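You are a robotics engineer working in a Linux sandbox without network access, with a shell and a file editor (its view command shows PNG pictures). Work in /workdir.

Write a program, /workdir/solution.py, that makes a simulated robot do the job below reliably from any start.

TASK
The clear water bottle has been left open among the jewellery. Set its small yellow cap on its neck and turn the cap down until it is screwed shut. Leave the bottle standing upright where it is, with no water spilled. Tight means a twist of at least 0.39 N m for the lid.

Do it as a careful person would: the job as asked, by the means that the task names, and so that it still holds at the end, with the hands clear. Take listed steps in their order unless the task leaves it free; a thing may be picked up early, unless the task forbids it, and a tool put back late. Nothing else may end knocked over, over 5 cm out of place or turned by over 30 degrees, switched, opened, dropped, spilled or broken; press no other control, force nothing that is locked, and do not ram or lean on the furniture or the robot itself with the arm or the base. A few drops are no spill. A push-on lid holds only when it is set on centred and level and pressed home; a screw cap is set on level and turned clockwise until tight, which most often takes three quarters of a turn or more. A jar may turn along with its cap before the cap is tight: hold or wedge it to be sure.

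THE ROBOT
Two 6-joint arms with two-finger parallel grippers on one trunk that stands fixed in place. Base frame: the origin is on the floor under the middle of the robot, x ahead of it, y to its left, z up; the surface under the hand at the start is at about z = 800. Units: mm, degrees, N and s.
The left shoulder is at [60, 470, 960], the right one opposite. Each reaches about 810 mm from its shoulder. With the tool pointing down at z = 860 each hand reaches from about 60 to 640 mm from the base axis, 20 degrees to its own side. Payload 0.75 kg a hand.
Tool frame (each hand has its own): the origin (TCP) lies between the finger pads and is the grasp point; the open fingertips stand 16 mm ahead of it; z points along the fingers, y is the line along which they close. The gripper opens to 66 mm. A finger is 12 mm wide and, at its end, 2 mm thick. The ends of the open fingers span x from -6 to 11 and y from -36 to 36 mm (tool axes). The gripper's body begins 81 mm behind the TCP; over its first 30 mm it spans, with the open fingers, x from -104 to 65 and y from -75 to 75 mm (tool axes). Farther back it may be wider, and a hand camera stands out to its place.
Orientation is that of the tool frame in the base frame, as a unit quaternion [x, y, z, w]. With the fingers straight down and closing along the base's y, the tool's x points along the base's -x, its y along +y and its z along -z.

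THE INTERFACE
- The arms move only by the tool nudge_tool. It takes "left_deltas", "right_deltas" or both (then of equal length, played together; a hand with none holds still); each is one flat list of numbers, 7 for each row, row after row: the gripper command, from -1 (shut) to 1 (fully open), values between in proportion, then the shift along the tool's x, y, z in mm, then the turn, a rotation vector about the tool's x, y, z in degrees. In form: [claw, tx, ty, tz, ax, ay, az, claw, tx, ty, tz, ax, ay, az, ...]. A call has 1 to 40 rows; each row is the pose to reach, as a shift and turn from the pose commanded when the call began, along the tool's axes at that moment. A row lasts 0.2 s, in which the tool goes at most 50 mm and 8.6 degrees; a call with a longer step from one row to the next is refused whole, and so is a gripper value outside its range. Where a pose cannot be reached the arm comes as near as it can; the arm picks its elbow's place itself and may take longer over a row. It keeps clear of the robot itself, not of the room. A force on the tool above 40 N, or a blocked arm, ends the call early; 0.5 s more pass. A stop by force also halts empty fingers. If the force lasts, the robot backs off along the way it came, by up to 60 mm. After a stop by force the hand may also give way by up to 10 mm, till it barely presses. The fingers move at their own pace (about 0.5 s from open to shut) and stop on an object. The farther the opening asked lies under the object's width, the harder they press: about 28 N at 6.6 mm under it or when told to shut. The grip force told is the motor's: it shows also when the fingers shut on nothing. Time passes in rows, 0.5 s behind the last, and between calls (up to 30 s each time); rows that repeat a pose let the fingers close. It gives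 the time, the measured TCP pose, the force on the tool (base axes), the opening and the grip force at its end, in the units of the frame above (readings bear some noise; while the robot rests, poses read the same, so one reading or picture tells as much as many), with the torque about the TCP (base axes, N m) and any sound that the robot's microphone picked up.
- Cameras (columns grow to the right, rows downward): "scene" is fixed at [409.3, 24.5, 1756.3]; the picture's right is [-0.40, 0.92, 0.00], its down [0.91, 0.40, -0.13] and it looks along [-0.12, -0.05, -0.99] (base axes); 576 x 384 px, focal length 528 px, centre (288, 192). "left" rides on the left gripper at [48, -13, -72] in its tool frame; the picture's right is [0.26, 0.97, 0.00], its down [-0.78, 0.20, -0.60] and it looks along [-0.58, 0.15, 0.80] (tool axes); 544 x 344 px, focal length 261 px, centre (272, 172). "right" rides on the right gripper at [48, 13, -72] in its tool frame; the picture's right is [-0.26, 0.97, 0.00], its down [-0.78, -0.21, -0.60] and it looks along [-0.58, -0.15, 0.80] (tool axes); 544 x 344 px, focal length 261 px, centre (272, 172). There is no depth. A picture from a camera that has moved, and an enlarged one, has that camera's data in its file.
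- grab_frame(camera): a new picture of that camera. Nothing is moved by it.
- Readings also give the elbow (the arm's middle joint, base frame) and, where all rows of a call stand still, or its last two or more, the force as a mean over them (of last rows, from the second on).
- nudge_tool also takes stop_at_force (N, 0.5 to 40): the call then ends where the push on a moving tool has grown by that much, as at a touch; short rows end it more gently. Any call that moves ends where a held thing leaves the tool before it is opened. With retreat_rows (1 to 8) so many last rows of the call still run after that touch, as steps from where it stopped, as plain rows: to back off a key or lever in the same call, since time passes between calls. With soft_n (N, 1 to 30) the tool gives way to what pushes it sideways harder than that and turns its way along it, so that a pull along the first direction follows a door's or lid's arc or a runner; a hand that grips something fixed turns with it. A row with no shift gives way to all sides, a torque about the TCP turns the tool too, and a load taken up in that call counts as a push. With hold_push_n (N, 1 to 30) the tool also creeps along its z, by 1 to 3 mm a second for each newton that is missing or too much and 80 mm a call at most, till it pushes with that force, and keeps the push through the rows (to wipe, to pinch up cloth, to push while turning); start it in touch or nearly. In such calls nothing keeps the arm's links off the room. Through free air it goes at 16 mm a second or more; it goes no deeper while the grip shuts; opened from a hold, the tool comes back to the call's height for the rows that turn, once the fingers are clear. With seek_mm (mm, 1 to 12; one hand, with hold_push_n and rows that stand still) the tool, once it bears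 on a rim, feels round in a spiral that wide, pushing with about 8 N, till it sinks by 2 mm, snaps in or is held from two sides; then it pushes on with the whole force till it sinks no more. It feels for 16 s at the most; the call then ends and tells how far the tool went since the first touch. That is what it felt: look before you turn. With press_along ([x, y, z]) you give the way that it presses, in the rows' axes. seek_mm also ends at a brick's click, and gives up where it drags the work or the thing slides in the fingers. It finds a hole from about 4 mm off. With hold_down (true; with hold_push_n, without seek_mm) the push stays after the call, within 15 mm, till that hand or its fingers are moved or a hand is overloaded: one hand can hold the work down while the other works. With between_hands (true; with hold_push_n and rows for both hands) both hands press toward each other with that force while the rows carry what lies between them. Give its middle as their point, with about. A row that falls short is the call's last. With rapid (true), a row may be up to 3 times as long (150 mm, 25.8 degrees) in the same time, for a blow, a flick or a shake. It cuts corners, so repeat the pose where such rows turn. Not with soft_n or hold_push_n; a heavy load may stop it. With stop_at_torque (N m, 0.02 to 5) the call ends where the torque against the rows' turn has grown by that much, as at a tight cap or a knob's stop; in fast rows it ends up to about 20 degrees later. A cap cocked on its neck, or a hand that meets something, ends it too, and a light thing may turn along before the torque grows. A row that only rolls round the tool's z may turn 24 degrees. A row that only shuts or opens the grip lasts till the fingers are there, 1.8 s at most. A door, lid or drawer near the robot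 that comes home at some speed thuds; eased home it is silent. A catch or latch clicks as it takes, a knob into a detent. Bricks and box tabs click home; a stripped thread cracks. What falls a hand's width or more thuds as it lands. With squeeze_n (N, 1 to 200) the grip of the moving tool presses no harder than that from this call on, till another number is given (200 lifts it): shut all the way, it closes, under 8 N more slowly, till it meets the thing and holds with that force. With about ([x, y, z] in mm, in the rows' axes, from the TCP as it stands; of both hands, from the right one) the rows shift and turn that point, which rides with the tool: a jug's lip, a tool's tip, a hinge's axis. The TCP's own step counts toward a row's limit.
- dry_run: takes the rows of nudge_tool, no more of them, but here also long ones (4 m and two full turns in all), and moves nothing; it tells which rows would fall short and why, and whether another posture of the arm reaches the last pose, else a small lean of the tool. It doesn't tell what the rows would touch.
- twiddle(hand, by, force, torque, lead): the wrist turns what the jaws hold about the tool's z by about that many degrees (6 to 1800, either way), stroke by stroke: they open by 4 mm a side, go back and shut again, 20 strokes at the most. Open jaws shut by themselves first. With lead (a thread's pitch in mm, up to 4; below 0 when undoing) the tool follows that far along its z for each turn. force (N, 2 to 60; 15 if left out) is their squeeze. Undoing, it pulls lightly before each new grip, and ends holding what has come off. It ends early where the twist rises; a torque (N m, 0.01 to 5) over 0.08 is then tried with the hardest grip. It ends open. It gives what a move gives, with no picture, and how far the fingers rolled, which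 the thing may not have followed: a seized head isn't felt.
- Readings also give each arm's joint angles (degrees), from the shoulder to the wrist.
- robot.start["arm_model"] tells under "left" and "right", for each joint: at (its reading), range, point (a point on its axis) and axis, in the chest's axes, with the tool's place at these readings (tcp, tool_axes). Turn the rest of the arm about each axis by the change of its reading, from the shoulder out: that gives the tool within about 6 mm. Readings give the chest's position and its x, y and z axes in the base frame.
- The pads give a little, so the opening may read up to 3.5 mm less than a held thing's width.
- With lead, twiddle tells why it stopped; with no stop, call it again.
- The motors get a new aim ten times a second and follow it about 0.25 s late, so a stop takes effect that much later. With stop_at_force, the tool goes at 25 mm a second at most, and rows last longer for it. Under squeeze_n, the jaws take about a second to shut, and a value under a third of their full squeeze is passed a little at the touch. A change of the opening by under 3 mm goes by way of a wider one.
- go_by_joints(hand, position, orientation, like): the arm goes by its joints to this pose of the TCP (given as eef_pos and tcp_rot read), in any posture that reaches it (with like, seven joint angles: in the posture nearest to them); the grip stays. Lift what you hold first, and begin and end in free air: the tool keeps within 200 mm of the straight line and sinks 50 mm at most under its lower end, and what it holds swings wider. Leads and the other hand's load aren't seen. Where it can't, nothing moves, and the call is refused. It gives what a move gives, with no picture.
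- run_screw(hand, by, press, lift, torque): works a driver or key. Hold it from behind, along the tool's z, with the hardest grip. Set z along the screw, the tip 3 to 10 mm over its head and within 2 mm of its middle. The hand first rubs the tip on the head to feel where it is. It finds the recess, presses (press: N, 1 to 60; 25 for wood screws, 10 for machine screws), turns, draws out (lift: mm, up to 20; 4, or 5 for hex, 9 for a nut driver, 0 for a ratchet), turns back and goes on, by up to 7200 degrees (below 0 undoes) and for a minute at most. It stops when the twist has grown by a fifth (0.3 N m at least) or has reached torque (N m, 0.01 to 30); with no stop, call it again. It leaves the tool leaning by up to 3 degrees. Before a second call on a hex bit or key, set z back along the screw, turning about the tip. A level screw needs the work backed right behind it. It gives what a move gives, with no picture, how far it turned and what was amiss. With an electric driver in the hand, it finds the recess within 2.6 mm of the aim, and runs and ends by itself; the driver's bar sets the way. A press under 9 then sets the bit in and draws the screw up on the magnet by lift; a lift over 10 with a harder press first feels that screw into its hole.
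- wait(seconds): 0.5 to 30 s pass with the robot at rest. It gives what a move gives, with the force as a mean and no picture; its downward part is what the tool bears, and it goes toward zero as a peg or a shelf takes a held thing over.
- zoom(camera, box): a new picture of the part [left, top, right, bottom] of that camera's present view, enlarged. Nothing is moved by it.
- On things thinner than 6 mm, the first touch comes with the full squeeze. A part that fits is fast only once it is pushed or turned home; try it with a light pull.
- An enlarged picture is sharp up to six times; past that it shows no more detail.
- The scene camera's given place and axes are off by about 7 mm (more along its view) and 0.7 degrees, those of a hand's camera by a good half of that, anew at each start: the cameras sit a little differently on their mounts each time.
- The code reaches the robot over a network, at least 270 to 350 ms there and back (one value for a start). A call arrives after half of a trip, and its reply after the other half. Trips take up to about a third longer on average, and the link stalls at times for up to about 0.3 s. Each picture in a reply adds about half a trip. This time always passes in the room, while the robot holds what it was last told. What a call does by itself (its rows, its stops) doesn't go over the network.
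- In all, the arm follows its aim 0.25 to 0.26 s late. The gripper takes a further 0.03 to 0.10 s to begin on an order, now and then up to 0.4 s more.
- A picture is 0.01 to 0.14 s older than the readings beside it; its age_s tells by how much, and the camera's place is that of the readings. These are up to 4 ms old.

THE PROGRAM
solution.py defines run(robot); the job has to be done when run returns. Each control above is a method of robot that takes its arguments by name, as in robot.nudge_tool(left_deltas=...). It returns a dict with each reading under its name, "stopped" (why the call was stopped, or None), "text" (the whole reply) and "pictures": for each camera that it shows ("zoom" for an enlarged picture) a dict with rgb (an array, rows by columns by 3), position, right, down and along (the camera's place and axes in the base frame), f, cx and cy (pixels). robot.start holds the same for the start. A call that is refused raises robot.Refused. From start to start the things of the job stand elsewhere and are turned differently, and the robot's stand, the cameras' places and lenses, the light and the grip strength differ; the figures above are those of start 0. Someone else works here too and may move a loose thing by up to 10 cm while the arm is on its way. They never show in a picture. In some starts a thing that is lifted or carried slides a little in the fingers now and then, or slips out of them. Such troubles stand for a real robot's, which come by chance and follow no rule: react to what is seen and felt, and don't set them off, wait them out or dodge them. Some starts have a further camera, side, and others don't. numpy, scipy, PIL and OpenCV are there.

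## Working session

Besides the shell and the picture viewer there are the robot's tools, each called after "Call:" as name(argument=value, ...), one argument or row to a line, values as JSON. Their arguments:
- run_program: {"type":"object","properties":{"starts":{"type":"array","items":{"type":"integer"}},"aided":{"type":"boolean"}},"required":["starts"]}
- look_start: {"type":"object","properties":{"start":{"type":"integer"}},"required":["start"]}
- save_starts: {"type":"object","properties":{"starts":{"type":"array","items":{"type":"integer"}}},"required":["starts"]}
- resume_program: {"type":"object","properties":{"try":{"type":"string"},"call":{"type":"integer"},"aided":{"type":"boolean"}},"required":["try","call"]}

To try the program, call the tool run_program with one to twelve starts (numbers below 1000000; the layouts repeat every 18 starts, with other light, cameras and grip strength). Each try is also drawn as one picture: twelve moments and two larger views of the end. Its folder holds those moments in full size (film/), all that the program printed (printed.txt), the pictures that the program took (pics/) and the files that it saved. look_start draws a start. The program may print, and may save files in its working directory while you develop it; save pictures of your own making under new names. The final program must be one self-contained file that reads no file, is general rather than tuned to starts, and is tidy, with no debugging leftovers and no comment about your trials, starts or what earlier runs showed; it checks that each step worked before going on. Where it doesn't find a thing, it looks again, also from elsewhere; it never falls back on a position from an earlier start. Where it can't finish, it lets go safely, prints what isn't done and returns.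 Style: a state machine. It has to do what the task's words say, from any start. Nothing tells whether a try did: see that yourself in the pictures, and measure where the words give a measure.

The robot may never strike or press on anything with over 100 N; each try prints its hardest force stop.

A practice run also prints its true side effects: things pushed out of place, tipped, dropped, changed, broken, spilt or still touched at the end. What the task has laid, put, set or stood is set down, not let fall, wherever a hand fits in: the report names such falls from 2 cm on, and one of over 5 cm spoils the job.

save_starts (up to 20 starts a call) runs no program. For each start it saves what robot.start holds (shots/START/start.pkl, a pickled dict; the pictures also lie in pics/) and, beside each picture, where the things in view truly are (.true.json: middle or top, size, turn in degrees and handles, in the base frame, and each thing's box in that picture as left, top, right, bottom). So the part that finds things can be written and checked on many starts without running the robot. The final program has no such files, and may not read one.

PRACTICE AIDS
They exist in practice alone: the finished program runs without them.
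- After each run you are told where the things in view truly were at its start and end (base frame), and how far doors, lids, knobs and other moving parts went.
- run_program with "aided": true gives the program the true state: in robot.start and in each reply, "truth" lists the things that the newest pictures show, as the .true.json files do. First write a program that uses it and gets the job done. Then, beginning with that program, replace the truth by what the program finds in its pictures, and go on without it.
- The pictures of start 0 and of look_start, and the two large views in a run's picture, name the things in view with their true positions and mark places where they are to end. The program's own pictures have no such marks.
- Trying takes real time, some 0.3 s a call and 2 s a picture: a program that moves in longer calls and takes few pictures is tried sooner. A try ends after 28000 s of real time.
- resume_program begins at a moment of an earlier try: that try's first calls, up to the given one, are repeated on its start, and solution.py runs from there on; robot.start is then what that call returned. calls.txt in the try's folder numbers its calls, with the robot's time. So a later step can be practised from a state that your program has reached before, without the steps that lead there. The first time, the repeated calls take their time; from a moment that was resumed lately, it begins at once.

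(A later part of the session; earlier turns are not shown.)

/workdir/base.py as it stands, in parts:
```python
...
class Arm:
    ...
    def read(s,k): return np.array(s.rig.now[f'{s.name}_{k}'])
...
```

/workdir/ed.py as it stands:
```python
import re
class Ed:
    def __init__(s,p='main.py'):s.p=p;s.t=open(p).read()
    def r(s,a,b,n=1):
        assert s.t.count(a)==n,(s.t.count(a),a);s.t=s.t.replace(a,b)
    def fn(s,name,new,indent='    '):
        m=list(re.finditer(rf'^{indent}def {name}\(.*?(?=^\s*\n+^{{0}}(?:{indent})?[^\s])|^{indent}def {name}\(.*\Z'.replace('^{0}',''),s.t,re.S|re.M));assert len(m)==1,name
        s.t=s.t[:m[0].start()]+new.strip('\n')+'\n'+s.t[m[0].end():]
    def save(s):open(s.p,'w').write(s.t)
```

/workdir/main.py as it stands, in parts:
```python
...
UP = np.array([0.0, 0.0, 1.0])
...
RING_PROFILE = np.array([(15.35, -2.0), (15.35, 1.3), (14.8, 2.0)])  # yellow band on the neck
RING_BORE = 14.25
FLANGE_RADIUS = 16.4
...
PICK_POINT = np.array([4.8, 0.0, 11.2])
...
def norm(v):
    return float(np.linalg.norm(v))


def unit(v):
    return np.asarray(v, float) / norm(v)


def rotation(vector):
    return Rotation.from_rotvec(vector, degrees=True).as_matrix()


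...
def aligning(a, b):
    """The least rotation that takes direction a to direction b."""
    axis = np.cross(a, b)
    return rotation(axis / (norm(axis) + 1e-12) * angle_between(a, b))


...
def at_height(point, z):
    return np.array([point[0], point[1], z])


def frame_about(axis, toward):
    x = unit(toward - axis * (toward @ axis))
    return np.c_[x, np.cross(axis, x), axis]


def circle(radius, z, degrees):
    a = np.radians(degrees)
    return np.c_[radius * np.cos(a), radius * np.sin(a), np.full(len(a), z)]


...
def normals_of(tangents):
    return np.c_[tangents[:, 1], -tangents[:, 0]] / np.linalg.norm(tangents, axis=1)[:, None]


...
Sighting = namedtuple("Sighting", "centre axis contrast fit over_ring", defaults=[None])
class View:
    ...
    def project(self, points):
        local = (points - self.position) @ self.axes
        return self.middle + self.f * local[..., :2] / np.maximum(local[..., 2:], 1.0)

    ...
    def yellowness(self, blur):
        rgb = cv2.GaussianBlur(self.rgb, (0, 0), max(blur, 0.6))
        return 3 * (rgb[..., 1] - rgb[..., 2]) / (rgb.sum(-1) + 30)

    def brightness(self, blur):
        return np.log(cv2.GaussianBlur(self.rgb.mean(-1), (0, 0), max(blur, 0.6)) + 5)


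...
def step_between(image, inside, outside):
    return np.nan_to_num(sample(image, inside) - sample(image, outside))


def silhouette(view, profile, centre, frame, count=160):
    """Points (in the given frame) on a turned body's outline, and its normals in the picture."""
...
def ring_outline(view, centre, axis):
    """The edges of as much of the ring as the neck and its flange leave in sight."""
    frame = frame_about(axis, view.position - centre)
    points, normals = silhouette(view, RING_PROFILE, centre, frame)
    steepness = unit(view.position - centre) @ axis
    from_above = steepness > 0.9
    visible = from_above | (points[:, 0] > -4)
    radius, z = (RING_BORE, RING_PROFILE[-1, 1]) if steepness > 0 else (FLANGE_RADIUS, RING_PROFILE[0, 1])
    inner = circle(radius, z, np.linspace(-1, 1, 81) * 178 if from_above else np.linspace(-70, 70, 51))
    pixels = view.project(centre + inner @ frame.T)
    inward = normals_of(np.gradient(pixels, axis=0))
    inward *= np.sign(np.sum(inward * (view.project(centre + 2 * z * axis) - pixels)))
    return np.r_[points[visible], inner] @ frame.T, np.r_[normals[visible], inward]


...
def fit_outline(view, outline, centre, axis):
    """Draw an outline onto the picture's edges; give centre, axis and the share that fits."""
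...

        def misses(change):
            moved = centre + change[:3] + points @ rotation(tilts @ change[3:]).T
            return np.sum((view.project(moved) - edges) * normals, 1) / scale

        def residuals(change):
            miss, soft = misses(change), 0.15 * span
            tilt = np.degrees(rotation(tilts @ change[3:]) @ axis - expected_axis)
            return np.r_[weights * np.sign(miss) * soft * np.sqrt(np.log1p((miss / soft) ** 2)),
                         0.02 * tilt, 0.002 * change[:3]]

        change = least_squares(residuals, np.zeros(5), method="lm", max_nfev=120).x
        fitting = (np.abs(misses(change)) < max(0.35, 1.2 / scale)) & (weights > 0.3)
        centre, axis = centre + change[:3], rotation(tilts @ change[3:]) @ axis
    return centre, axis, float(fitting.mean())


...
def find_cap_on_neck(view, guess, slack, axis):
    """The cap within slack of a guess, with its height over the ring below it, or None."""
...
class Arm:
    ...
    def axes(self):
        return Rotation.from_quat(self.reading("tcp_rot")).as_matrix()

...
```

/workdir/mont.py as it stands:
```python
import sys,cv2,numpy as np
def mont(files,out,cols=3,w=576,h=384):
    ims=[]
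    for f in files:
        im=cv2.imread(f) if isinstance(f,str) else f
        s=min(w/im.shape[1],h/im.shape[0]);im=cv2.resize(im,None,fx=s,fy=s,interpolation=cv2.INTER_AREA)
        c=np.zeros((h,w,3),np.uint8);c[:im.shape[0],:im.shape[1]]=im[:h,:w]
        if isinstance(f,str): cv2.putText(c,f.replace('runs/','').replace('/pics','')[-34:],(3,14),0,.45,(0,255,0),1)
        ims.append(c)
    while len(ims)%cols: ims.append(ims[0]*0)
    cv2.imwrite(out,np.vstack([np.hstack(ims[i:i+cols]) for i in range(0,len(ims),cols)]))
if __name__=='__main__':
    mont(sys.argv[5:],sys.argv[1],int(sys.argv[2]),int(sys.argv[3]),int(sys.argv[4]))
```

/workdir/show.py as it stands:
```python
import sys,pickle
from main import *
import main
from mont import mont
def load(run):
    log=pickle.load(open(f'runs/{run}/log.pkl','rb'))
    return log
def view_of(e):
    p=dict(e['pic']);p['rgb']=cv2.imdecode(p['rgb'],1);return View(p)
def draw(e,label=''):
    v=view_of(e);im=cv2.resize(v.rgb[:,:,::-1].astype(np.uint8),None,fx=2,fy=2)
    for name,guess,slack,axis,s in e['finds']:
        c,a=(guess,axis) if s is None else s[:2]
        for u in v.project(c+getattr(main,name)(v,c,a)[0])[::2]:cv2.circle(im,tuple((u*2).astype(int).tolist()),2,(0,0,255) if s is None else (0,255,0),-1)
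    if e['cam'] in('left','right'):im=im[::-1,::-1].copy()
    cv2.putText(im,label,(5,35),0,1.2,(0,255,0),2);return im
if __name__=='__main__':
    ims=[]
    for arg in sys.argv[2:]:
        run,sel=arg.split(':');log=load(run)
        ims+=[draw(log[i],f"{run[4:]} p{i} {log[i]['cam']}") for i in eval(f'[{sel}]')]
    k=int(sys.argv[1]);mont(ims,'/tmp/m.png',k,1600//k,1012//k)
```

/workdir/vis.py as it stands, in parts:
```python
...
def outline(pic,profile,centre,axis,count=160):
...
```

```bash
cd /workdir && python show.py 3 016_start9:18,19 016_start10:16,17,18 016_start5:18,19 016_start3:19 016_start16:19; for s in 5 ; do echo == $s; awk '/STATE seat_cap/{n++} n==1' runs/016_start$s/log.txt | head -24 | sed -E 's/ e \[.*Mz \S+ \S+//' | cut -c1-200; done
```

```text
== 5
STATE seat_cap 62.3 turned 0 twist 0.00 heads 61 -20 -60 drift [0. 0. 0.]
 p18 left cap_ [609.9 96.8 1025.] d [-0.2 0.2 -0.2] tilt [1.6 -0.8] 0.63 0.81 tool [7.8 1.1 12.9]
 p18 left ring [619.1 92.2 996.1] d [-0.8 1.2 -0.2] tilt [4.4 0.7] 0.93 0.65 tool [21.1 2.3 40.5]
 OVER 11.6 28.4 ang 2.9
#43 64.5 l [617.8 95.1 1037.4] miss [0.2 0.7 0.2] g 30.4 q [33 38 48 4 49 -2] w[619 88 907]y115t1 l[619 90 1028]y-86t1
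 p19 left cap_ [621. 93.4 1023.] d [0. -0. 0.2] tilt [3.3 1.3] 0.65 0.81 tool [7.6 1.1 12.7]
 p19 left ring [618.7 91.4 997.] d [-0.4 -0.8 0.9] tilt [3.3 1.2] 0.87 0.60 tool [26.5 -0.7 30.7]
 OVER 1.6 26.2 ang 0.0
#45 66.6 l [617.8 95.4 1029.8] miss [0.9 1.8 -5.] g 30.4 q [33 38 49 4 48 -2] w[619 88 907]y115t1 l[619 91 1020]y-86t1
 p20 left cap_ [621.2 93.9 1015.2] d [0.2 0.1 -0.2] tilt [3.2 1.2] 0.64 0.84 tool [7.6 1.3 12.9]
 p20 left ring [619.6 91.6 996.1] d [0.8 0.2 -0.9] tilt [5.4 0.5] 0.91 0.64 tool [21.1 -0.6 26.6]
 OVER 2.0 19.2 ang 1.6
#47 68.7 l [617.8 92.7 1034.4] miss [-0.7 -0.6 0.2] g 30.4 q [33 40 45 4 52 -2] w[619 88 907]y115t1 l[619 88 1024]y-86t2
 p21 left cap_ [620.4 91. 1020.1] d [-0.5 -0.3 0.4] tilt [4.6 0.8] 0.64 0.81 tool [7.5 0.8 12.5]
 p21 left ring [618.7 91.3 996.7] d [-0.8 -0.2 0.6] tilt [3.2 1.2] 0.89 0.62 tool [24.8 1.4 28.4]
 OVER 0.8 23.5 ang 0.9
#49 70.7 l [616.9 92.6 1029.1] miss [0.2 -0.7 6.2] g 30.4 q [33 38 49 4 48 -2] w[619 89 907]y115t0 l[618 88 1019]y-87t1
 p22 left cap_ [620.3 91.3 1014.6] d [0.4 0.5 -0.3] tilt [3. 0.8] 0.63 0.83 tool [7.7 1.4 12.7]
 p22 left ring [618.8 92.3 995.7] d [0.1 1. -1.] tilt [5.2 0.4] 0.91 0.62 tool [22.2 2.2 24.9]
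 OVER 1.2 18.9 ang 1.7
#51 78.0 l [617.6 92.9 1022.7] g 30.4 q [33 36 55 4 41 -2] w[619 88 907]y115t0 l[619 88 1013]y-87t0 the left tool went since the first touch: [1.3, 0.0, -6.3] stopped in row 10 (left hand): it sank an
 p23 left cap_ [618.7 91.6 1001.4] d [-2.8 0.4 -7.] tilt [1.9 3.9] 0.79 0.57 tool [14.6 0.5 15.6]
 p23 left ring [619.7 91.4 995.4] d [0.9 -0.9 -0.3] tilt [4. 0.3] 0.91 0.76 tool [18.5 1.1 20.3]
#53 80.4 l [618.5 93.2 1048.7] miss [0.9 0.3 -4.] g 30.4 q [33 37 50 4 46 -2] w[617 90 907]y115t1 l[620 88 1039]y-87t1
```

View /tmp/m.png

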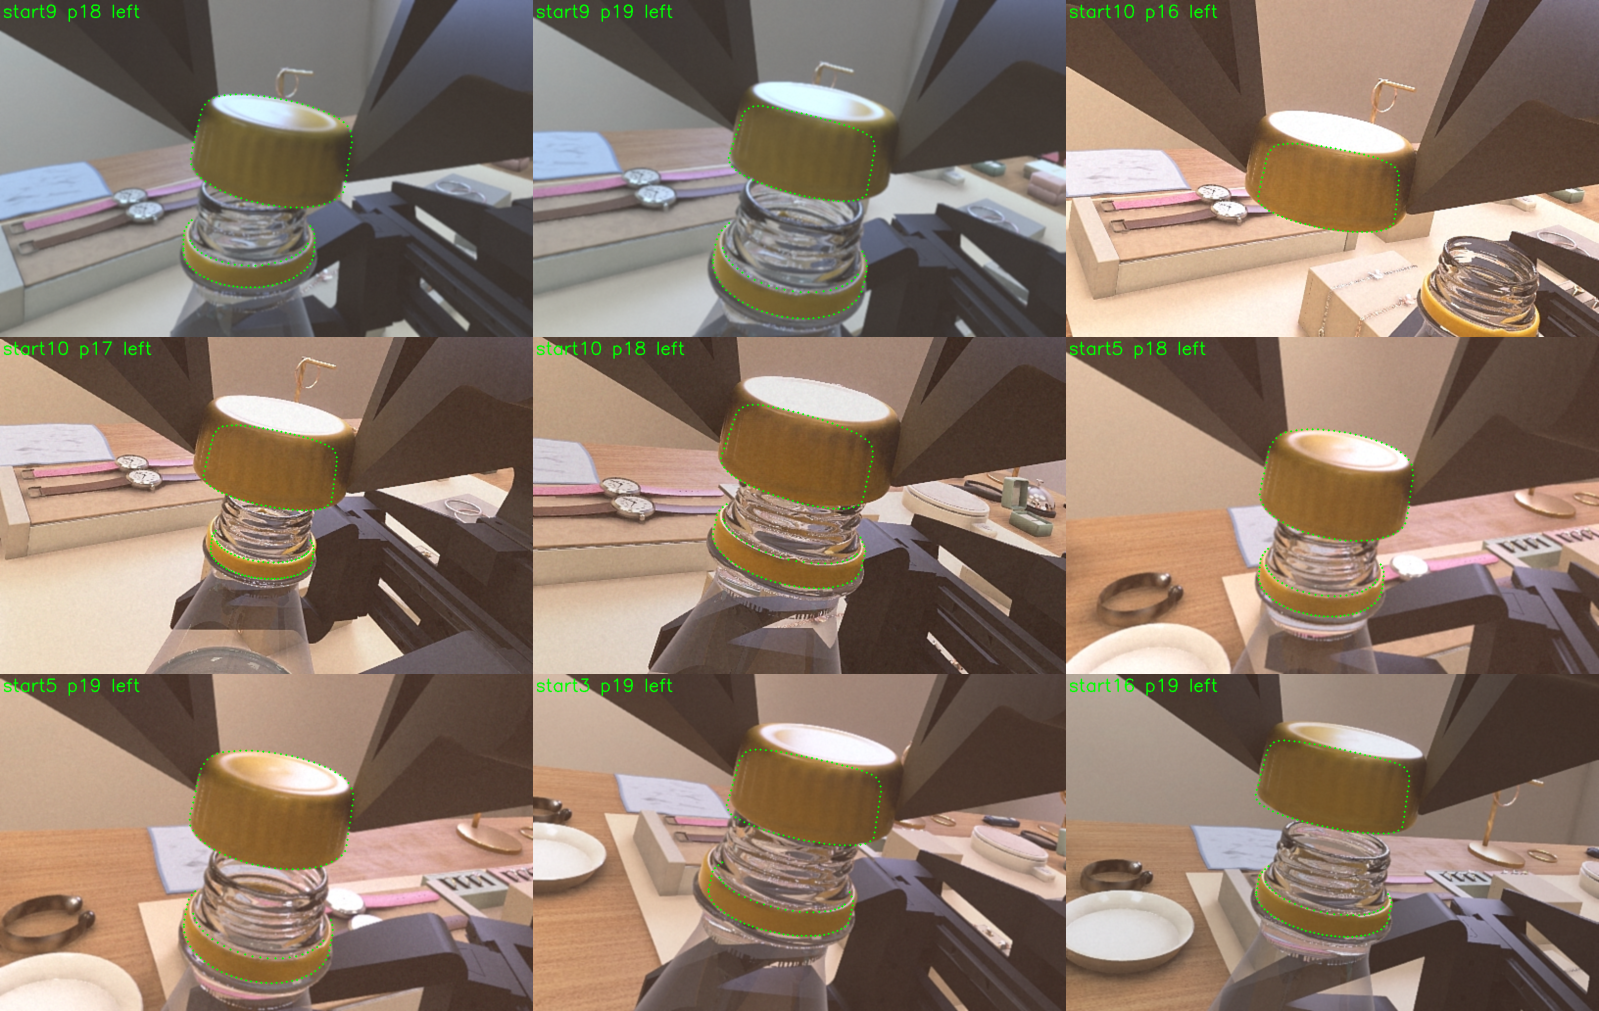

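```bash
cd /workdir && python - <<'E'
from ed import Ed
e=Ed()
e.fn('match_outline','''
def on_cap_top(outline, points, axis):
    """Which points of an outline edge the cap's top, where glare may turn yellow into white."""
    return (points @ axis > 5) & (outline is not ring_outline)


def match_outline(view, outline, guess, axis, slack):
    """Slide an outline round a guess; give its best contrast and place at each depth, the best first."""
    scale, distance = view.scale(guess), norm(guess - view.position)
    yellow, bright = view.yellowness(0.5 * scale), view.brightness(0.5 * scale)
    frame = frame_about(unit(guess - view.position), view.axes[:, 0])
    ticks = np.arange(-slack, slack + 0.1, 1.1)
    shifts = lattice(ticks, ticks) @ frame[:, :2].T
    matches = []
    for depth in np.linspace(-slack, slack, 2 * round(slack / distance / 0.05) + 3)[1:-1] * 1.2:
        centre = guess + depth * frame[:, 2]
        points, normals = (a[::3] for a in outline(view, centre, axis))
        pixels = view.project(centre + shifts[:, None] + points)
        inside, outside = pixels - 0.8 * scale * normals, pixels + max(1.6 * scale, 1.8) * normals
        steps = step_between(yellow, inside, outside)
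        if frame[:, 2] @ axis > -0.8:
            top = on_cap_top(outline, points, axis)
            steps[:, top] += 0.5 * step_between(bright, inside[:, top], outside[:, top])
        scores = np.tanh(steps / 0.15).mean(1)
        matches.append((float(scores.max()), centre + shifts[scores.argmax()]))
    return best_first(matches)
''','')
e.r('''def lattice(*ticks):''','''def best_first(scored):
    return sorted(scored, key=lambda entry: -entry[0])


def lattice(*ticks):''')
e.r('''        if outline is cap_outline and span < 1.3:
            # Glare whitens the cap's top, whose edge then shows in brightness alone.
            dimming = step_between(bright, probes - half, probes + half)
            steps += dimming * ((points @ axis > 5) & (dimming.max(1) > 0.08))[:, None]
''','''        dimming = step_between(bright, probes - half, probes + half) * on_cap_top(outline, points, axis)[:, None]
        steps += dimming * (dimming.max(1) > 0.08)[:, None] * (1.0 if span < 1.3 else 0.5)
''')
e.fn('find','''
def best_fit(view, outline, matches, axis):
    """The best sighting that grows out of some rough matches, or None."""
    sightings = []
    for contrast, place in matches:
        if contrast > max(0.22, 0.7 * matches[0][0]):
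            centre, seen_axis, fit = fit_outline(view, outline, place, axis)
            contrast = match_outline(view, outline, centre, seen_axis, 1.1)[0][0]
            if fit > 0.45 and contrast > 0.22 and contrast + fit > 0.85:
                sightings.append(Sighting(centre, seen_axis, contrast, fit))
    return max(sightings, key=lambda seen: seen.fit + 0.3 * seen.contrast, default=None)


def find(view, outline, guess, slack, axis=UP):
    """The cap or the ring within slack of a guess, or None."""
    seen = view and best_fit(view, outline, match_outline(view, outline, guess, axis, slack)[:4], axis)
    return seen if seen and norm(seen.centre - guess) < 1.7 * slack + 0.05 * norm(guess - view.position) else None
''','')
e.r('''    matches = [match_outline(view, partial(capped_neck_outline, height), guess, axis, slack)
               for height in (10.0, 12.0, 14.0, 16.0, 19.5)]
    guess = fit_outline(view, cap_outline, max(matches, key=lambda match: match[0])[1], axis)[0]
    cap = find(view, cap_outline, guess, 2.2, axis)
''','''    matches = [match for height in (10.5, 12.0, 13.5, 16.0, 19.5)
               for match in match_outline(view, partial(capped_neck_outline, height), guess, axis, slack)[:2]]
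    cap = best_fit(view, cap_outline, best_first(matches)[:5], axis)
''')
e.r('matches.append(match_outline(view, outline, place, UP, 19.0))','matches.append(match_outline(view, outline, place, UP, 19.0)[0])')
e.r('for _, place in sorted(matches, key=lambda match: -match[0]):','for _, place in best_first(matches):')
e.save()
E
cat > t10.py <<'E'
import sys,time
from show import *
from multiprocessing import Pool
np.set_printoptions(precision=1,suppress=True,linewidth=200)
def one(d):
    log=load(d);out=[];R=[]
    for i,e in enumerate(log):
        c=e['cam']
        if c not in('left','right') or not 28<e['now'][c+'_grip_width']<34 or not e['finds'] or e['finds'][0][0]!='cap_outline':continue
        if len(R)>=22:break
        p=np.array(e['now'][c+'_eef_pos']);A=Rotation.from_quat(e['now'][c+'_tcp_rot']).as_matrix()
        r=find(view_of(e),cap_outline,p+A@PICK_POINT,7.0,A@unit([-1,0,-1]))
        if r is None:out.append(f'{i}:MISS');continue
        R.append(np.r_[i,A.T@(r.centre-p),r.contrast,r.fit,np.degrees((A.T@r.axis)[0]+.707)*1.41])
    R=np.array(R);m=np.median(R,0)
    for r in R:
        if norm(r[1:4]-m[1:4])>2.5:out.append(f'{r[0]:.0f}:{r[1:]}')
    return f"{d} n{len(R)} med {m[1:]} sd {R[:,1:].std(0)} minfit {R[:,5].min():.2f} "+' '.join(out)
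if __name__=='__main__':
    for l in Pool(2).imap(one,sys.argv[1:]):print(l,flush=True)
E
export OMP_NUM_THREADS=1 OPENBLAS_NUM_THREADS=1; time python t10.py $(cd runs; ls -d 016_* 014_*)
```

```text
014_start12 n4 med [ 6.1 -0.1  9.4  0.9  0.8 -2.1] sd [0.3 0.5 1.  0.  0.  0.6] minfit 0.72 
014_start14 n22 med [ 5.4  0.2 12.9  0.9  0.8 -0.5] sd [0.7 0.3 0.7 0.  0.  0.7] minfit 0.73 
014_start2 n8 med [ 6.7  1.2  9.7  0.8  0.9 -3.6] sd [0.3 0.4 0.4 0.  0.  0.6] minfit 0.81 
014_start5 n7 med [ 6.9  0.8 10.5  0.8  0.8 -1.8] sd [0.9 0.2 1.  0.  0.  0.2] minfit 0.80 30:[ 9.5  1.  12.8  0.8  0.8 -1.8]
014_start7 n5 med [ 4.5  0.3 11.4  0.9  0.8 -1.3] sd [0.4 0.2 0.4 0.  0.  1.1] minfit 0.74 
014_start9 n7 med [ 4.8 -0.8  9.9  0.8  0.7 -1.2] sd [0.3 0.3 0.6 0.  0.  0.4] minfit 0.73 
016_start10 n18 med [ 3.  -0.8 12.3  0.7  0.7 -1.5] sd [0.4 0.2 0.2 0.  0.  0.2] minfit 0.71 
016_start14 n5 med [ 5.6 -0.1  9.6  0.9  0.8 -1. ] sd [0.4 0.2 0.4 0.  0.  0.3] minfit 0.74 
016_start15 n5 med [ 2.8  0.3 11.9  0.8  0.8 -0.6] sd [0.3 0.3 0.1 0.  0.  0.5] minfit 0.73 
016_start16 n8 med [ 5.4 -0.3 10.6  0.8  0.8 -0.9] sd [0.4 0.1 0.3 0.  0.  0.1] minfit 0.77 
016_start17 n22 med [ 3.3  0.1 11.5  0.7  0.7 -1. ] sd [0.5 0.2 0.3 0.  0.  0.1] minfit 0.70 
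016_start23 n22 med [10.4  0.5 19.3  0.9  0.9  0.5] sd [1.  0.2 2.3 0.  0.  3. ] minfit 0.82 17:[ 7.5  0.7 15.1  0.9  0.9 -0.4] 18:[ 8.6  0.2 15.2  0.9  0.8 -0.2] 19:[ 8.4  0.6 15.   0.9  0.9 -0.1] 20:[ 8.7  0.5 15.1  0.9  0.9 -0.1] 21:[ 9.1  0.6 14.7  0.9  0.9 -1.8] 24:[ 8.7  0.5 14.1  0.9  0.8 -1.3] 27:[10.1  0.4 16.5  0.9  0.9 -0.6]
016_start3 n22 med [ 4.4  0.1 10.5  0.8  0.8 -3.8] sd [0.4 0.2 0.4 0.  0.  1.4] minfit 0.72 
016_start5 n22 med [ 7.6  1.1 12.8  0.9  0.8 -3.9] sd [0.3 0.3 0.2 0.  0.  1.4] minfit 0.77 
016_start8 n22 med [ 7.9 -0.3 14.5  0.9  0.9 -0.4] sd [1.2 0.3 0.8 0.  0.  1.1] minfit 0.81 15:[ 5.8 -0.3 13.2  0.9  0.8 -0.5] 40:[11.2 -0.2 15.1  0.9  0.9 -4.5]
016_start9 n22 med [ 5.5 -0.6 10.2  0.9  0.8 -0.1] sd [0.5 0.3 0.6 0.  0.  1.7] minfit 0.74 
real	0m22.097s
user	0m39.803s
sys	0m0.513s
```

```bash
cd /workdir && cat > t11.py <<'E'
import sys,time
from show import *
from multiprocessing import Pool
np.set_printoptions(precision=1,suppress=True,linewidth=200)
def one(d):
    log=load(d);out=[];ims=[];n=0
    for i,e in enumerate(log[:70]):
        c=e['cam'];g=e['now'].get(c+'_grip_width',66)
        for k,(name,guess,sl,ax,s) in enumerate(e['finds']):
            if name=='cap_outline' and g<34:continue
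            if name=='cap_outline' and g<62:
                if k:continue
                r=find_cap_on_neck(view_of(e),*e.get('neck',(guess,sl,ax)))
            elif 55<g<62:continue
            else:r=find(view_of(e),getattr(main,name),guess,sl,ax)
            n+=1
            if ax[2]<0:continue
            if (r is None)!=(s is None) or (r and norm(r.centre-s[0])>0.03*norm(s[0]-e['pic']['position'])):
                f=lambda s:'None' if s is None else f'{s[2]:.2f}/{s[3]:.2f}'
                out.append(f'{i}{c[:2]}.{name[0]}:{f(s)}>{f(r)}')
                if not(name=='cap_outline' and g<62 and r and r.fit>0.8):ims.append(draw(dict(e,finds=[(name,guess,sl,ax,r)]),f'{d} p{i}'))
    return f"{d} n{n} "+' '.join(out),ims
if __name__=='__main__':
    I=[]
    for l,ims in Pool(2).imap(one,sys.argv[1:]):print(l,flush=True);I+=ims
    if I:mont(I[:25],'/tmp/m.png',5,320,202)
E
export OMP_NUM_THREADS=1 OPENBLAS_NUM_THREADS=1; time python t11.py $(cd runs; ls -d 016_* 014_*)
```

```text
014_start12 n37 20ri.c:0.64/0.60>0.96/0.96
014_start14 n45 15le.r:0.95/0.63>0.86/0.82 31le.r:0.94/0.62>0.85/0.80 34le.r:0.94/0.64>0.88/0.80 37le.r:0.94/0.62>0.88/0.82 40le.r:0.91/0.61>0.90/0.80 43le.r:0.94/0.61>0.88/0.78 46le.r:0.92/0.60>0.90/0.79 52le.r:0.90/0.56>0.88/0.80 55le.r:0.93/0.55>0.88/0.78
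014_start2 n52 22le.c:0.73/0.57>0.88/0.86 46le.c:0.83/0.49>0.87/0.98 47le.c:0.85/0.56>0.90/0.97 48le.c:0.84/0.47>0.89/0.99
014_start5 n66 14ri.r:None>0.58/0.69 20ri.r:0.57/0.65>0.55/0.72 22ri.r:0.59/0.45>0.56/0.71 24le.r:0.95/0.59>0.86/0.77
014_start7 n35 
014_start9 n64 15le.r:0.91/0.58>0.88/0.78 22le.c:0.71/0.52>0.53/0.57
016_start10 n59 17le.r:0.91/0.66>0.86/0.70
016_start14 n60 15le.r:0.89/0.71>0.93/0.76
016_start15 n39 13le.r:0.73/0.58>0.74/0.67
016_start16 n42 15le.r:0.94/0.72>0.93/0.76 18le.r:0.87/0.63>0.85/0.69
016_start17 n61 22le.r:0.86/0.65>0.85/0.75 41le.r:0.88/0.61>0.86/0.72 42le.r:0.93/0.75>0.90/0.81 53le.r:0.85/0.72>0.82/0.75 68le.r:0.83/0.64>0.85/0.76
016_start23 n58 64le.r:0.91/0.65>0.91/0.71
016_start3 n62 22le.r:0.91/0.67>0.87/0.74 49le.r:0.89/0.69>0.89/0.74 58le.c:None>0.54/0.49
016_start5 n62 15le.r:0.93/0.60>0.87/0.73 24le.r:0.94/0.65>0.91/0.74 66le.r:0.92/0.60>0.88/0.76
016_start8 n58 26le.r:0.79/0.70>0.81/0.77 39le.r:0.77/0.61>0.79/0.74
016_start9 n54 14ri.r:0.64/0.73>0.64/0.75 29le.r:0.86/0.65>0.85/0.74 61le.r:None>0.54/0.56
real	3m17.249s
user	6m14.780s
sys	0m4.949s
```

View /tmp/m.png

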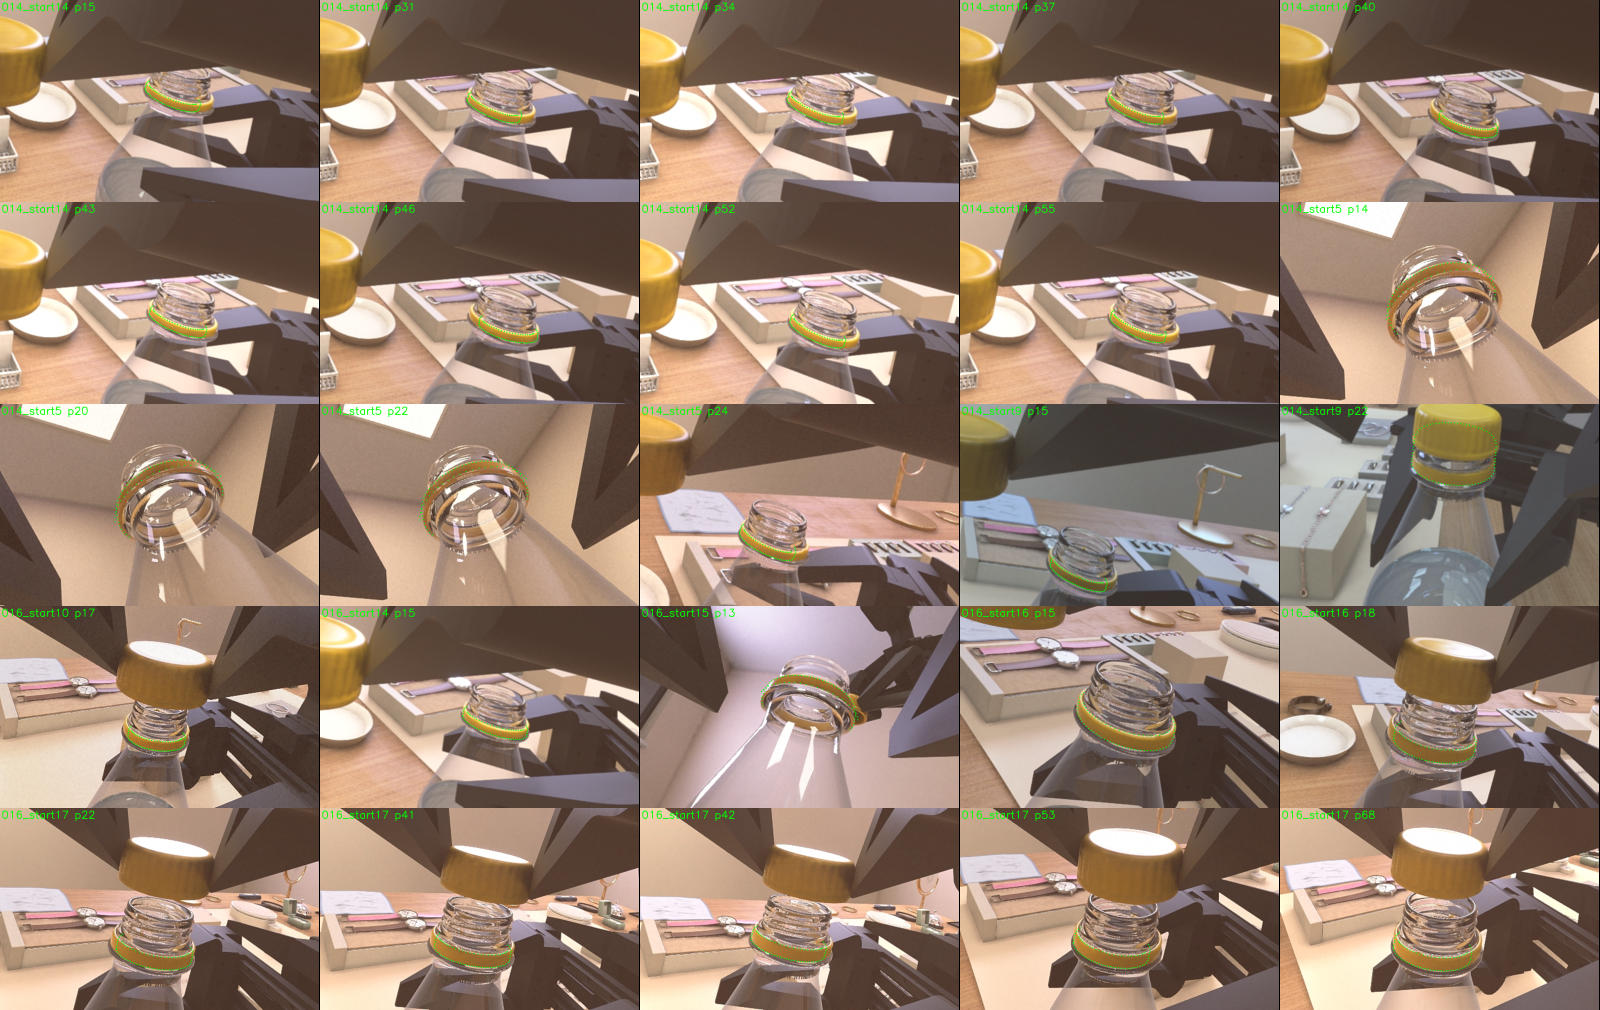

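```bash
cd /workdir && cat > mkring.py <<'E'
import sys
from show import *
D=[]
for d in sys.argv[1:]:
    log=load(d);k=0;k2=0
    for i,e in enumerate(log):
        c=e['cam']
        if c not in('left','right') or not 28<e['now'][c+'_grip_width']<34:continue
        rf=[f for f in e['finds'] if f[0]=='ring_outline' and f[-1] is not None]
        T={t['name']:t for t in e['truth']}
        if not rf or 'lid' not in T or 'water bottle' not in T or T['water bottle']['tilt']>1 or len(e['finds'])<2 or k>=9:continue
        p=np.array(e['now'][c+'_eef_pos']);A=Rotation.from_quat(e['now'][c+'_tcp_rot']).as_matrix()
        cap=find(view_of(e),cap_outline,p+A@PICK_POINT,7.0,A@unit([-1,0,-1]))
        ring=np.array(T['water bottle']['centre'],float);ring[2]=999.7
        ax=rf[0][-1][1]
        D.append(dict(e=e,name=f'{d} p{i}',guess=rf[0][1],slack=rf[0][2],axis=rf[0][3],true=cap.centre+aligning(UP,ax)@(ring-T['lid']['centre']),run=d));k+=1
pickle.dump(D,open('rings.pkl','wb'));print(len(D))
ims=[]
for x in D[::len(D)//9][:9]:
    v=view_of(x['e']);u=v.project(x['true']+4*UP).astype(int);h=int(v.scale(x['true'])*23)
    im=cv2.copyMakeBorder(v.rgb[:,:,::-1].astype(np.uint8),300,300,300,300,0)[300+u[1]-int(h*.8):300+u[1]+int(h*.8),300+u[0]-h:300+u[0]+h][::-1,::-1]
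    ims.append(im.copy())
mont(ims,'/tmp/m.png',3,460,368)
E
python mkring.py $(cd runs; ls -d 016_* 014_*)
```

```text
103
```

View /tmp/m.png

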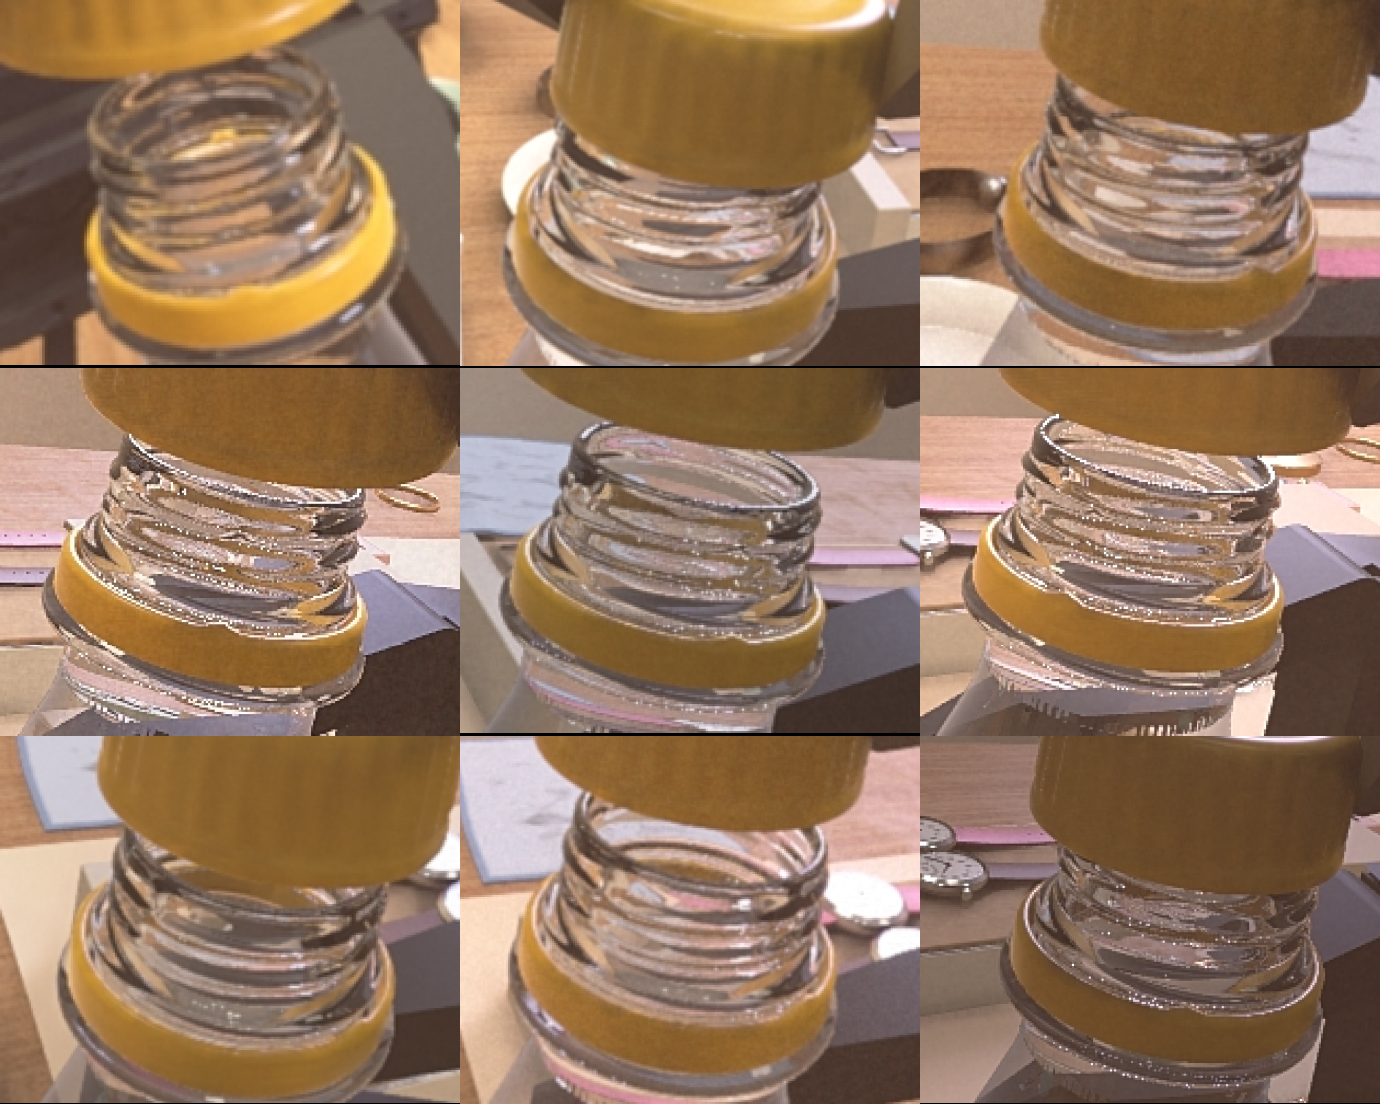

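```bash
cd /workdir && cat > t12.py <<'E'
import sys,re
from show import *
from multiprocessing import Pool
np.set_printoptions(precision=1,suppress=True,linewidth=200)
D=pickle.load(open('rings.pkl','rb'))
SRC=open('main.py').read()
def variant(k):
    s=SRC
    if 'N' in k:
        s=s.replace("rotation(tilts @ change[3:])","rotation(tilts @ change[3:5])").replace("np.zeros(5), method","np.zeros(6), method")
        s=s.replace("* normals, 1) / scale\n","* normals, 1) / scale - change[5]*inner\n").replace("0.002 * change[:3]]","0.002 * change[:3],0.1*change[5]]")
        s=s.replace("        def misses(change):","        inner=(np.arange(len(points))>=len(points)-51)*(outline is ring_outline)\n        def misses(change):")
    if 'Z' in k:
        s=s.replace("        def misses(change):","        weights[-51:]*=0\n        def misses(change):").replace("float(fitting.mean())","float(fitting[:-51].mean())")
    if 'C' in k:s=s.replace("seen.fit + 0.3 * seen.contrast","seen.fit + 1.5 * seen.contrast")
    if '1' in k:s=s.replace("axis, slack)[:4], axis)","axis, slack)[:1], axis)")
    if 'V' in k:s=s.replace("(points[:, 0] > -4)","(points[:, 0] > -1)")
    if 'B' in k:s=s.replace("(RING_BORE, RING_PROFILE[-1, 1])","(14.8, 1.9)")
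    g={};exec(s,g);E=[]
    for x in D:
        v=view_of(x['e']);r=g['find'](v,g['ring_outline'],x['guess'],x['slack'],x['axis'])
        fr=frame_about(unit(x['true']-v.position),UP)
        E.append([np.nan]*5 if r is None else np.r_[(r.centre-x['true'])@fr,r.fit,np.degrees(r.axis@unit(at_height(fr[:,2],0)))])
    E=np.array(E);runs=np.array([x['run'] for x in D])
    M=np.array([np.nanmedian(E[runs==r],0) for r in runs])
    return f"{k}: miss {np.isnan(E[:,0]).sum()} mean {np.nanmean(E,0)} sd {np.nanstd(E,0)} within-run sd {np.nanstd(E-M,0)} depth pct {np.nanpercentile(E[:,2],[0,5,50,95,100])}"
if __name__=='__main__':
    for l in Pool(2).imap(variant,sys.argv[1:]):print(l,flush=True)
E
export OMP_NUM_THREADS=1 OPENBLAS_NUM_THREADS=1; time python t12.py x 1 N N1 NC Z Z1 ZC NVC ZVC NBC BC
```

```text
x: miss 0 mean [0.2 0.1 1.5 0.7 2.3] sd [1.  1.1 5.  0.1 3.1] within-run sd [0.7 0.8 4.7 0.1 2.7] depth pct [-5.  -3.7 -0.2 11.9 22.5]
1: miss 0 mean [0.3 0.  0.8 0.7 1.9] sd [0.9 1.1 4.  0.1 2.7] within-run sd [0.6 0.8 3.7 0.1 2.3] depth pct [-5.  -3.4 -0.3 10.6 14.7]
N: miss 0 mean [ 0.4 -0.1 -0.9  0.9  2.3] sd [1.1 1.2 1.5 0.  2. ] within-run sd [0.9 0.8 1.2 0.  0.8] depth pct [-4.9 -3.5 -1.   1.4  3.2]
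N1: miss 0 mean [ 0.4 -0.1 -0.9  0.9  2.3] sd [1.1 1.2 1.5 0.  2. ] within-run sd [0.9 0.8 1.2 0.  0.8] depth pct [-4.9 -3.5 -1.   1.3  3.2]
NC: miss 0 mean [ 0.4 -0.1 -0.9  0.9  2.3] sd [1.1 1.2 1.5 0.  2. ] within-run sd [0.9 0.8 1.2 0.  0.8] depth pct [-4.9 -3.5 -1.   1.4  3.2]
Z: miss 1 mean [ 0.5 -0.1 -0.9  0.9  1.7] sd [1.  1.2 1.5 0.1 2.1] within-run sd [0.9 0.8 1.2 0.  0.7] depth pct [-4.7 -3.6 -0.9  1.3  3.2]
Z1: miss 0 mean [ 0.5 -0.1 -0.9  0.9  1.6] sd [1.1 1.2 1.5 0.1 2.2] within-run sd [0.9 0.8 1.2 0.1 0.9] depth pct [-4.7 -3.6 -0.9  1.3  3.2]
ZC: miss 1 mean [ 0.5 -0.1 -0.9  0.9  1.7] sd [1.  1.2 1.5 0.1 2.1] within-run sd [0.9 0.8 1.2 0.  0.7] depth pct [-4.7 -3.6 -0.9  1.3  3.2]
NVC: miss 0 mean [ 0.3 -0.1 -0.7  0.9  2.5] sd [1.1 1.2 1.5 0.  1.9] within-run sd [0.9 0.8 1.1 0.  0.7] depth pct [-4.9 -3.4 -0.7  1.9  3.5]
ZVC: miss 1 mean [ 0.5 -0.1 -0.7  1.   2. ] sd [1.1 1.2 1.6 0.1 2.2] within-run sd [1.  0.8 1.1 0.  0.7] depth pct [-4.9 -3.5 -0.7  2.   3.7]
NBC: miss 0 mean [ 0.5 -0.1 -0.9  0.9  1.9] sd [1.1 1.2 1.5 0.  2.1] within-run sd [0.9 0.8 1.2 0.  0.7] depth pct [-4.9 -3.4 -0.9  1.5  3.3]
BC: miss 0 mean [ 0.4 -0.1 -0.7  0.9  2.1] sd [1.1 1.2 1.5 0.1 2. ] within-run sd [0.9 0.8 1.3 0.  0.6] depth pct [-4.9 -3.5 -0.7  1.5  2.5]
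real	2m6.164s
user	4m1.159s
sys	0m1.419s
```

```bash
cd /workdir && python - <<'E'
from ed import Ed
e=Ed()
e.r('''FLANGE_RADIUS = 16.4
''','''FLANGE_RADIUS = 16.4
INNER_EDGE_POINTS = 54
''')
e.fn('ring_outline','''
def ring_outline(view, centre, axis):
    """As much of the ring as the neck and its flange leave in sight: the inner edge, then the outer."""
    frame = frame_about(axis, view.position - centre)
    points, normals = silhouette(view, RING_PROFILE, centre, frame)
    steepness = unit(view.position - centre) @ axis
    from_above = steepness > 0.9
    visible = from_above | (points[:, 0] > -4)
    radius, z = RING_PROFILE[-1] if steepness > 0 else (FLANGE_RADIUS, RING_PROFILE[0, 1])
    radius, arc = (RING_BORE, 178) if from_above else (radius, 70)
    inner = circle(radius, z, np.linspace(-arc, arc, INNER_EDGE_POINTS))
    pixels = view.project(centre + inner @ frame.T)
    inward = normals_of(np.gradient(pixels, axis=0))
    inward *= np.sign(np.sum(inward * (view.project(centre + 2 * z * axis) - pixels)))
    return np.r_[inner, points[visible]] @ frame.T, np.r_[inward, normals[visible]]
''','')
e.t=e.t.replace("rotation(tilts @ change[3:])","rotation(tilts @ change[3:5])")
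e.r("np.zeros(5), method","np.zeros(6), method")
e.r("* normals, 1) / scale\n","* normals, 1) / scale - change[5] * loose\n")
e.r("0.002 * change[:3]]","0.002 * change[:3], 0.3 * change[5]]")
e.r('''[1.0, 0.3, 0.2])[:, :2]
''','''[1.0, 0.3, 0.2])[:, :2]
        # The ring looks thicker or thinner with the light, so its inner edge may shift as a whole.
        loose = (np.arange(len(points)) < INNER_EDGE_POINTS) & (outline is ring_outline)
''')
e.save()
E
export OMP_NUM_THREADS=1 OPENBLAS_NUM_THREADS=1; python t12.py x; sed -i 's/            if name==.cap_outline. and g<34:continue/            if name=="cap_outline" and g<62:continue/; s/log\[:70\]/log[:24]/' t11.py; time python t11.py $(cd runs; ls -d 016_* 014_*)
```

```text
x: miss 0 mean [ 0.5 -0.1 -0.8  0.9  1.7] sd [1.1 1.2 1.5 0.  2.1] within-run sd [0.9 0.8 1.2 0.  0.7] depth pct [-4.8 -3.3 -0.8  1.6  3.2]
014_start12 n17 
014_start14 n21 13ri.r:0.60/0.76>0.56/0.76
014_start2 n19 
014_start5 n20 12ri.r:0.67/0.70>0.66/0.76 13ri.r:0.56/0.66>0.56/0.81 14ri.r:None>0.59/0.77 19ri.r:0.67/0.73>0.66/0.75 20ri.r:0.57/0.65>0.56/0.84 21ri.r:0.59/0.69>0.58/0.77
014_start7 n19 13le.r:0.74/0.77>0.71/0.82
014_start9 n19 
016_start10 n21 17le.r:0.91/0.66>0.95/0.88 23le.r:0.88/0.82>0.91/0.92
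016_start14 n21 12ri.r:0.82/0.77>0.86/0.77 15le.r:0.89/0.71>0.93/0.76 17le.r:None>0.72/0.71 23le.r:0.92/0.70>0.97/0.74
016_start15 n20 12le.r:0.82/0.68>0.81/0.78 13le.r:0.73/0.58>0.72/0.75
016_start16 n21 12ri.r:0.69/0.76>0.67/0.79 15le.r:0.94/0.72>0.97/0.91 17le.r:0.87/0.72>0.91/0.88 21le.r:0.90/0.82>0.92/0.94 22le.r:0.92/0.77>0.92/0.93
016_start17 n21 13ri.r:0.65/0.79>0.62/0.84 21le.r:0.88/0.87>0.92/0.94
016_start23 n21 13ri.r:0.68/0.74>0.66/0.76 14ri.r:0.71/0.77>0.68/0.77 15le.r:0.90/0.69>0.98/0.82
016_start3 n21 17le.r:0.90/0.81>0.91/0.94 18le.r:0.87/0.77>0.95/0.93 19le.r:0.84/0.73>0.90/0.87 20le.r:0.90/0.74>0.94/0.95 21le.r:0.91/0.75>0.89/0.93
016_start5 n21 13ri.r:0.64/0.73>0.62/0.76 14ri.r:0.63/0.73>0.62/0.78
016_start8 n19 12ri.r:0.61/0.70>0.58/0.77 19le.r:0.79/0.72>0.84/0.90
016_start9 n21 12ri.r:0.76/0.78>0.72/0.75 14ri.r:0.64/0.73>0.64/0.78 22le.r:0.88/0.81>0.89/0.92
real	0m53.487s
user	1m39.957s
sys	0m2.361s
```

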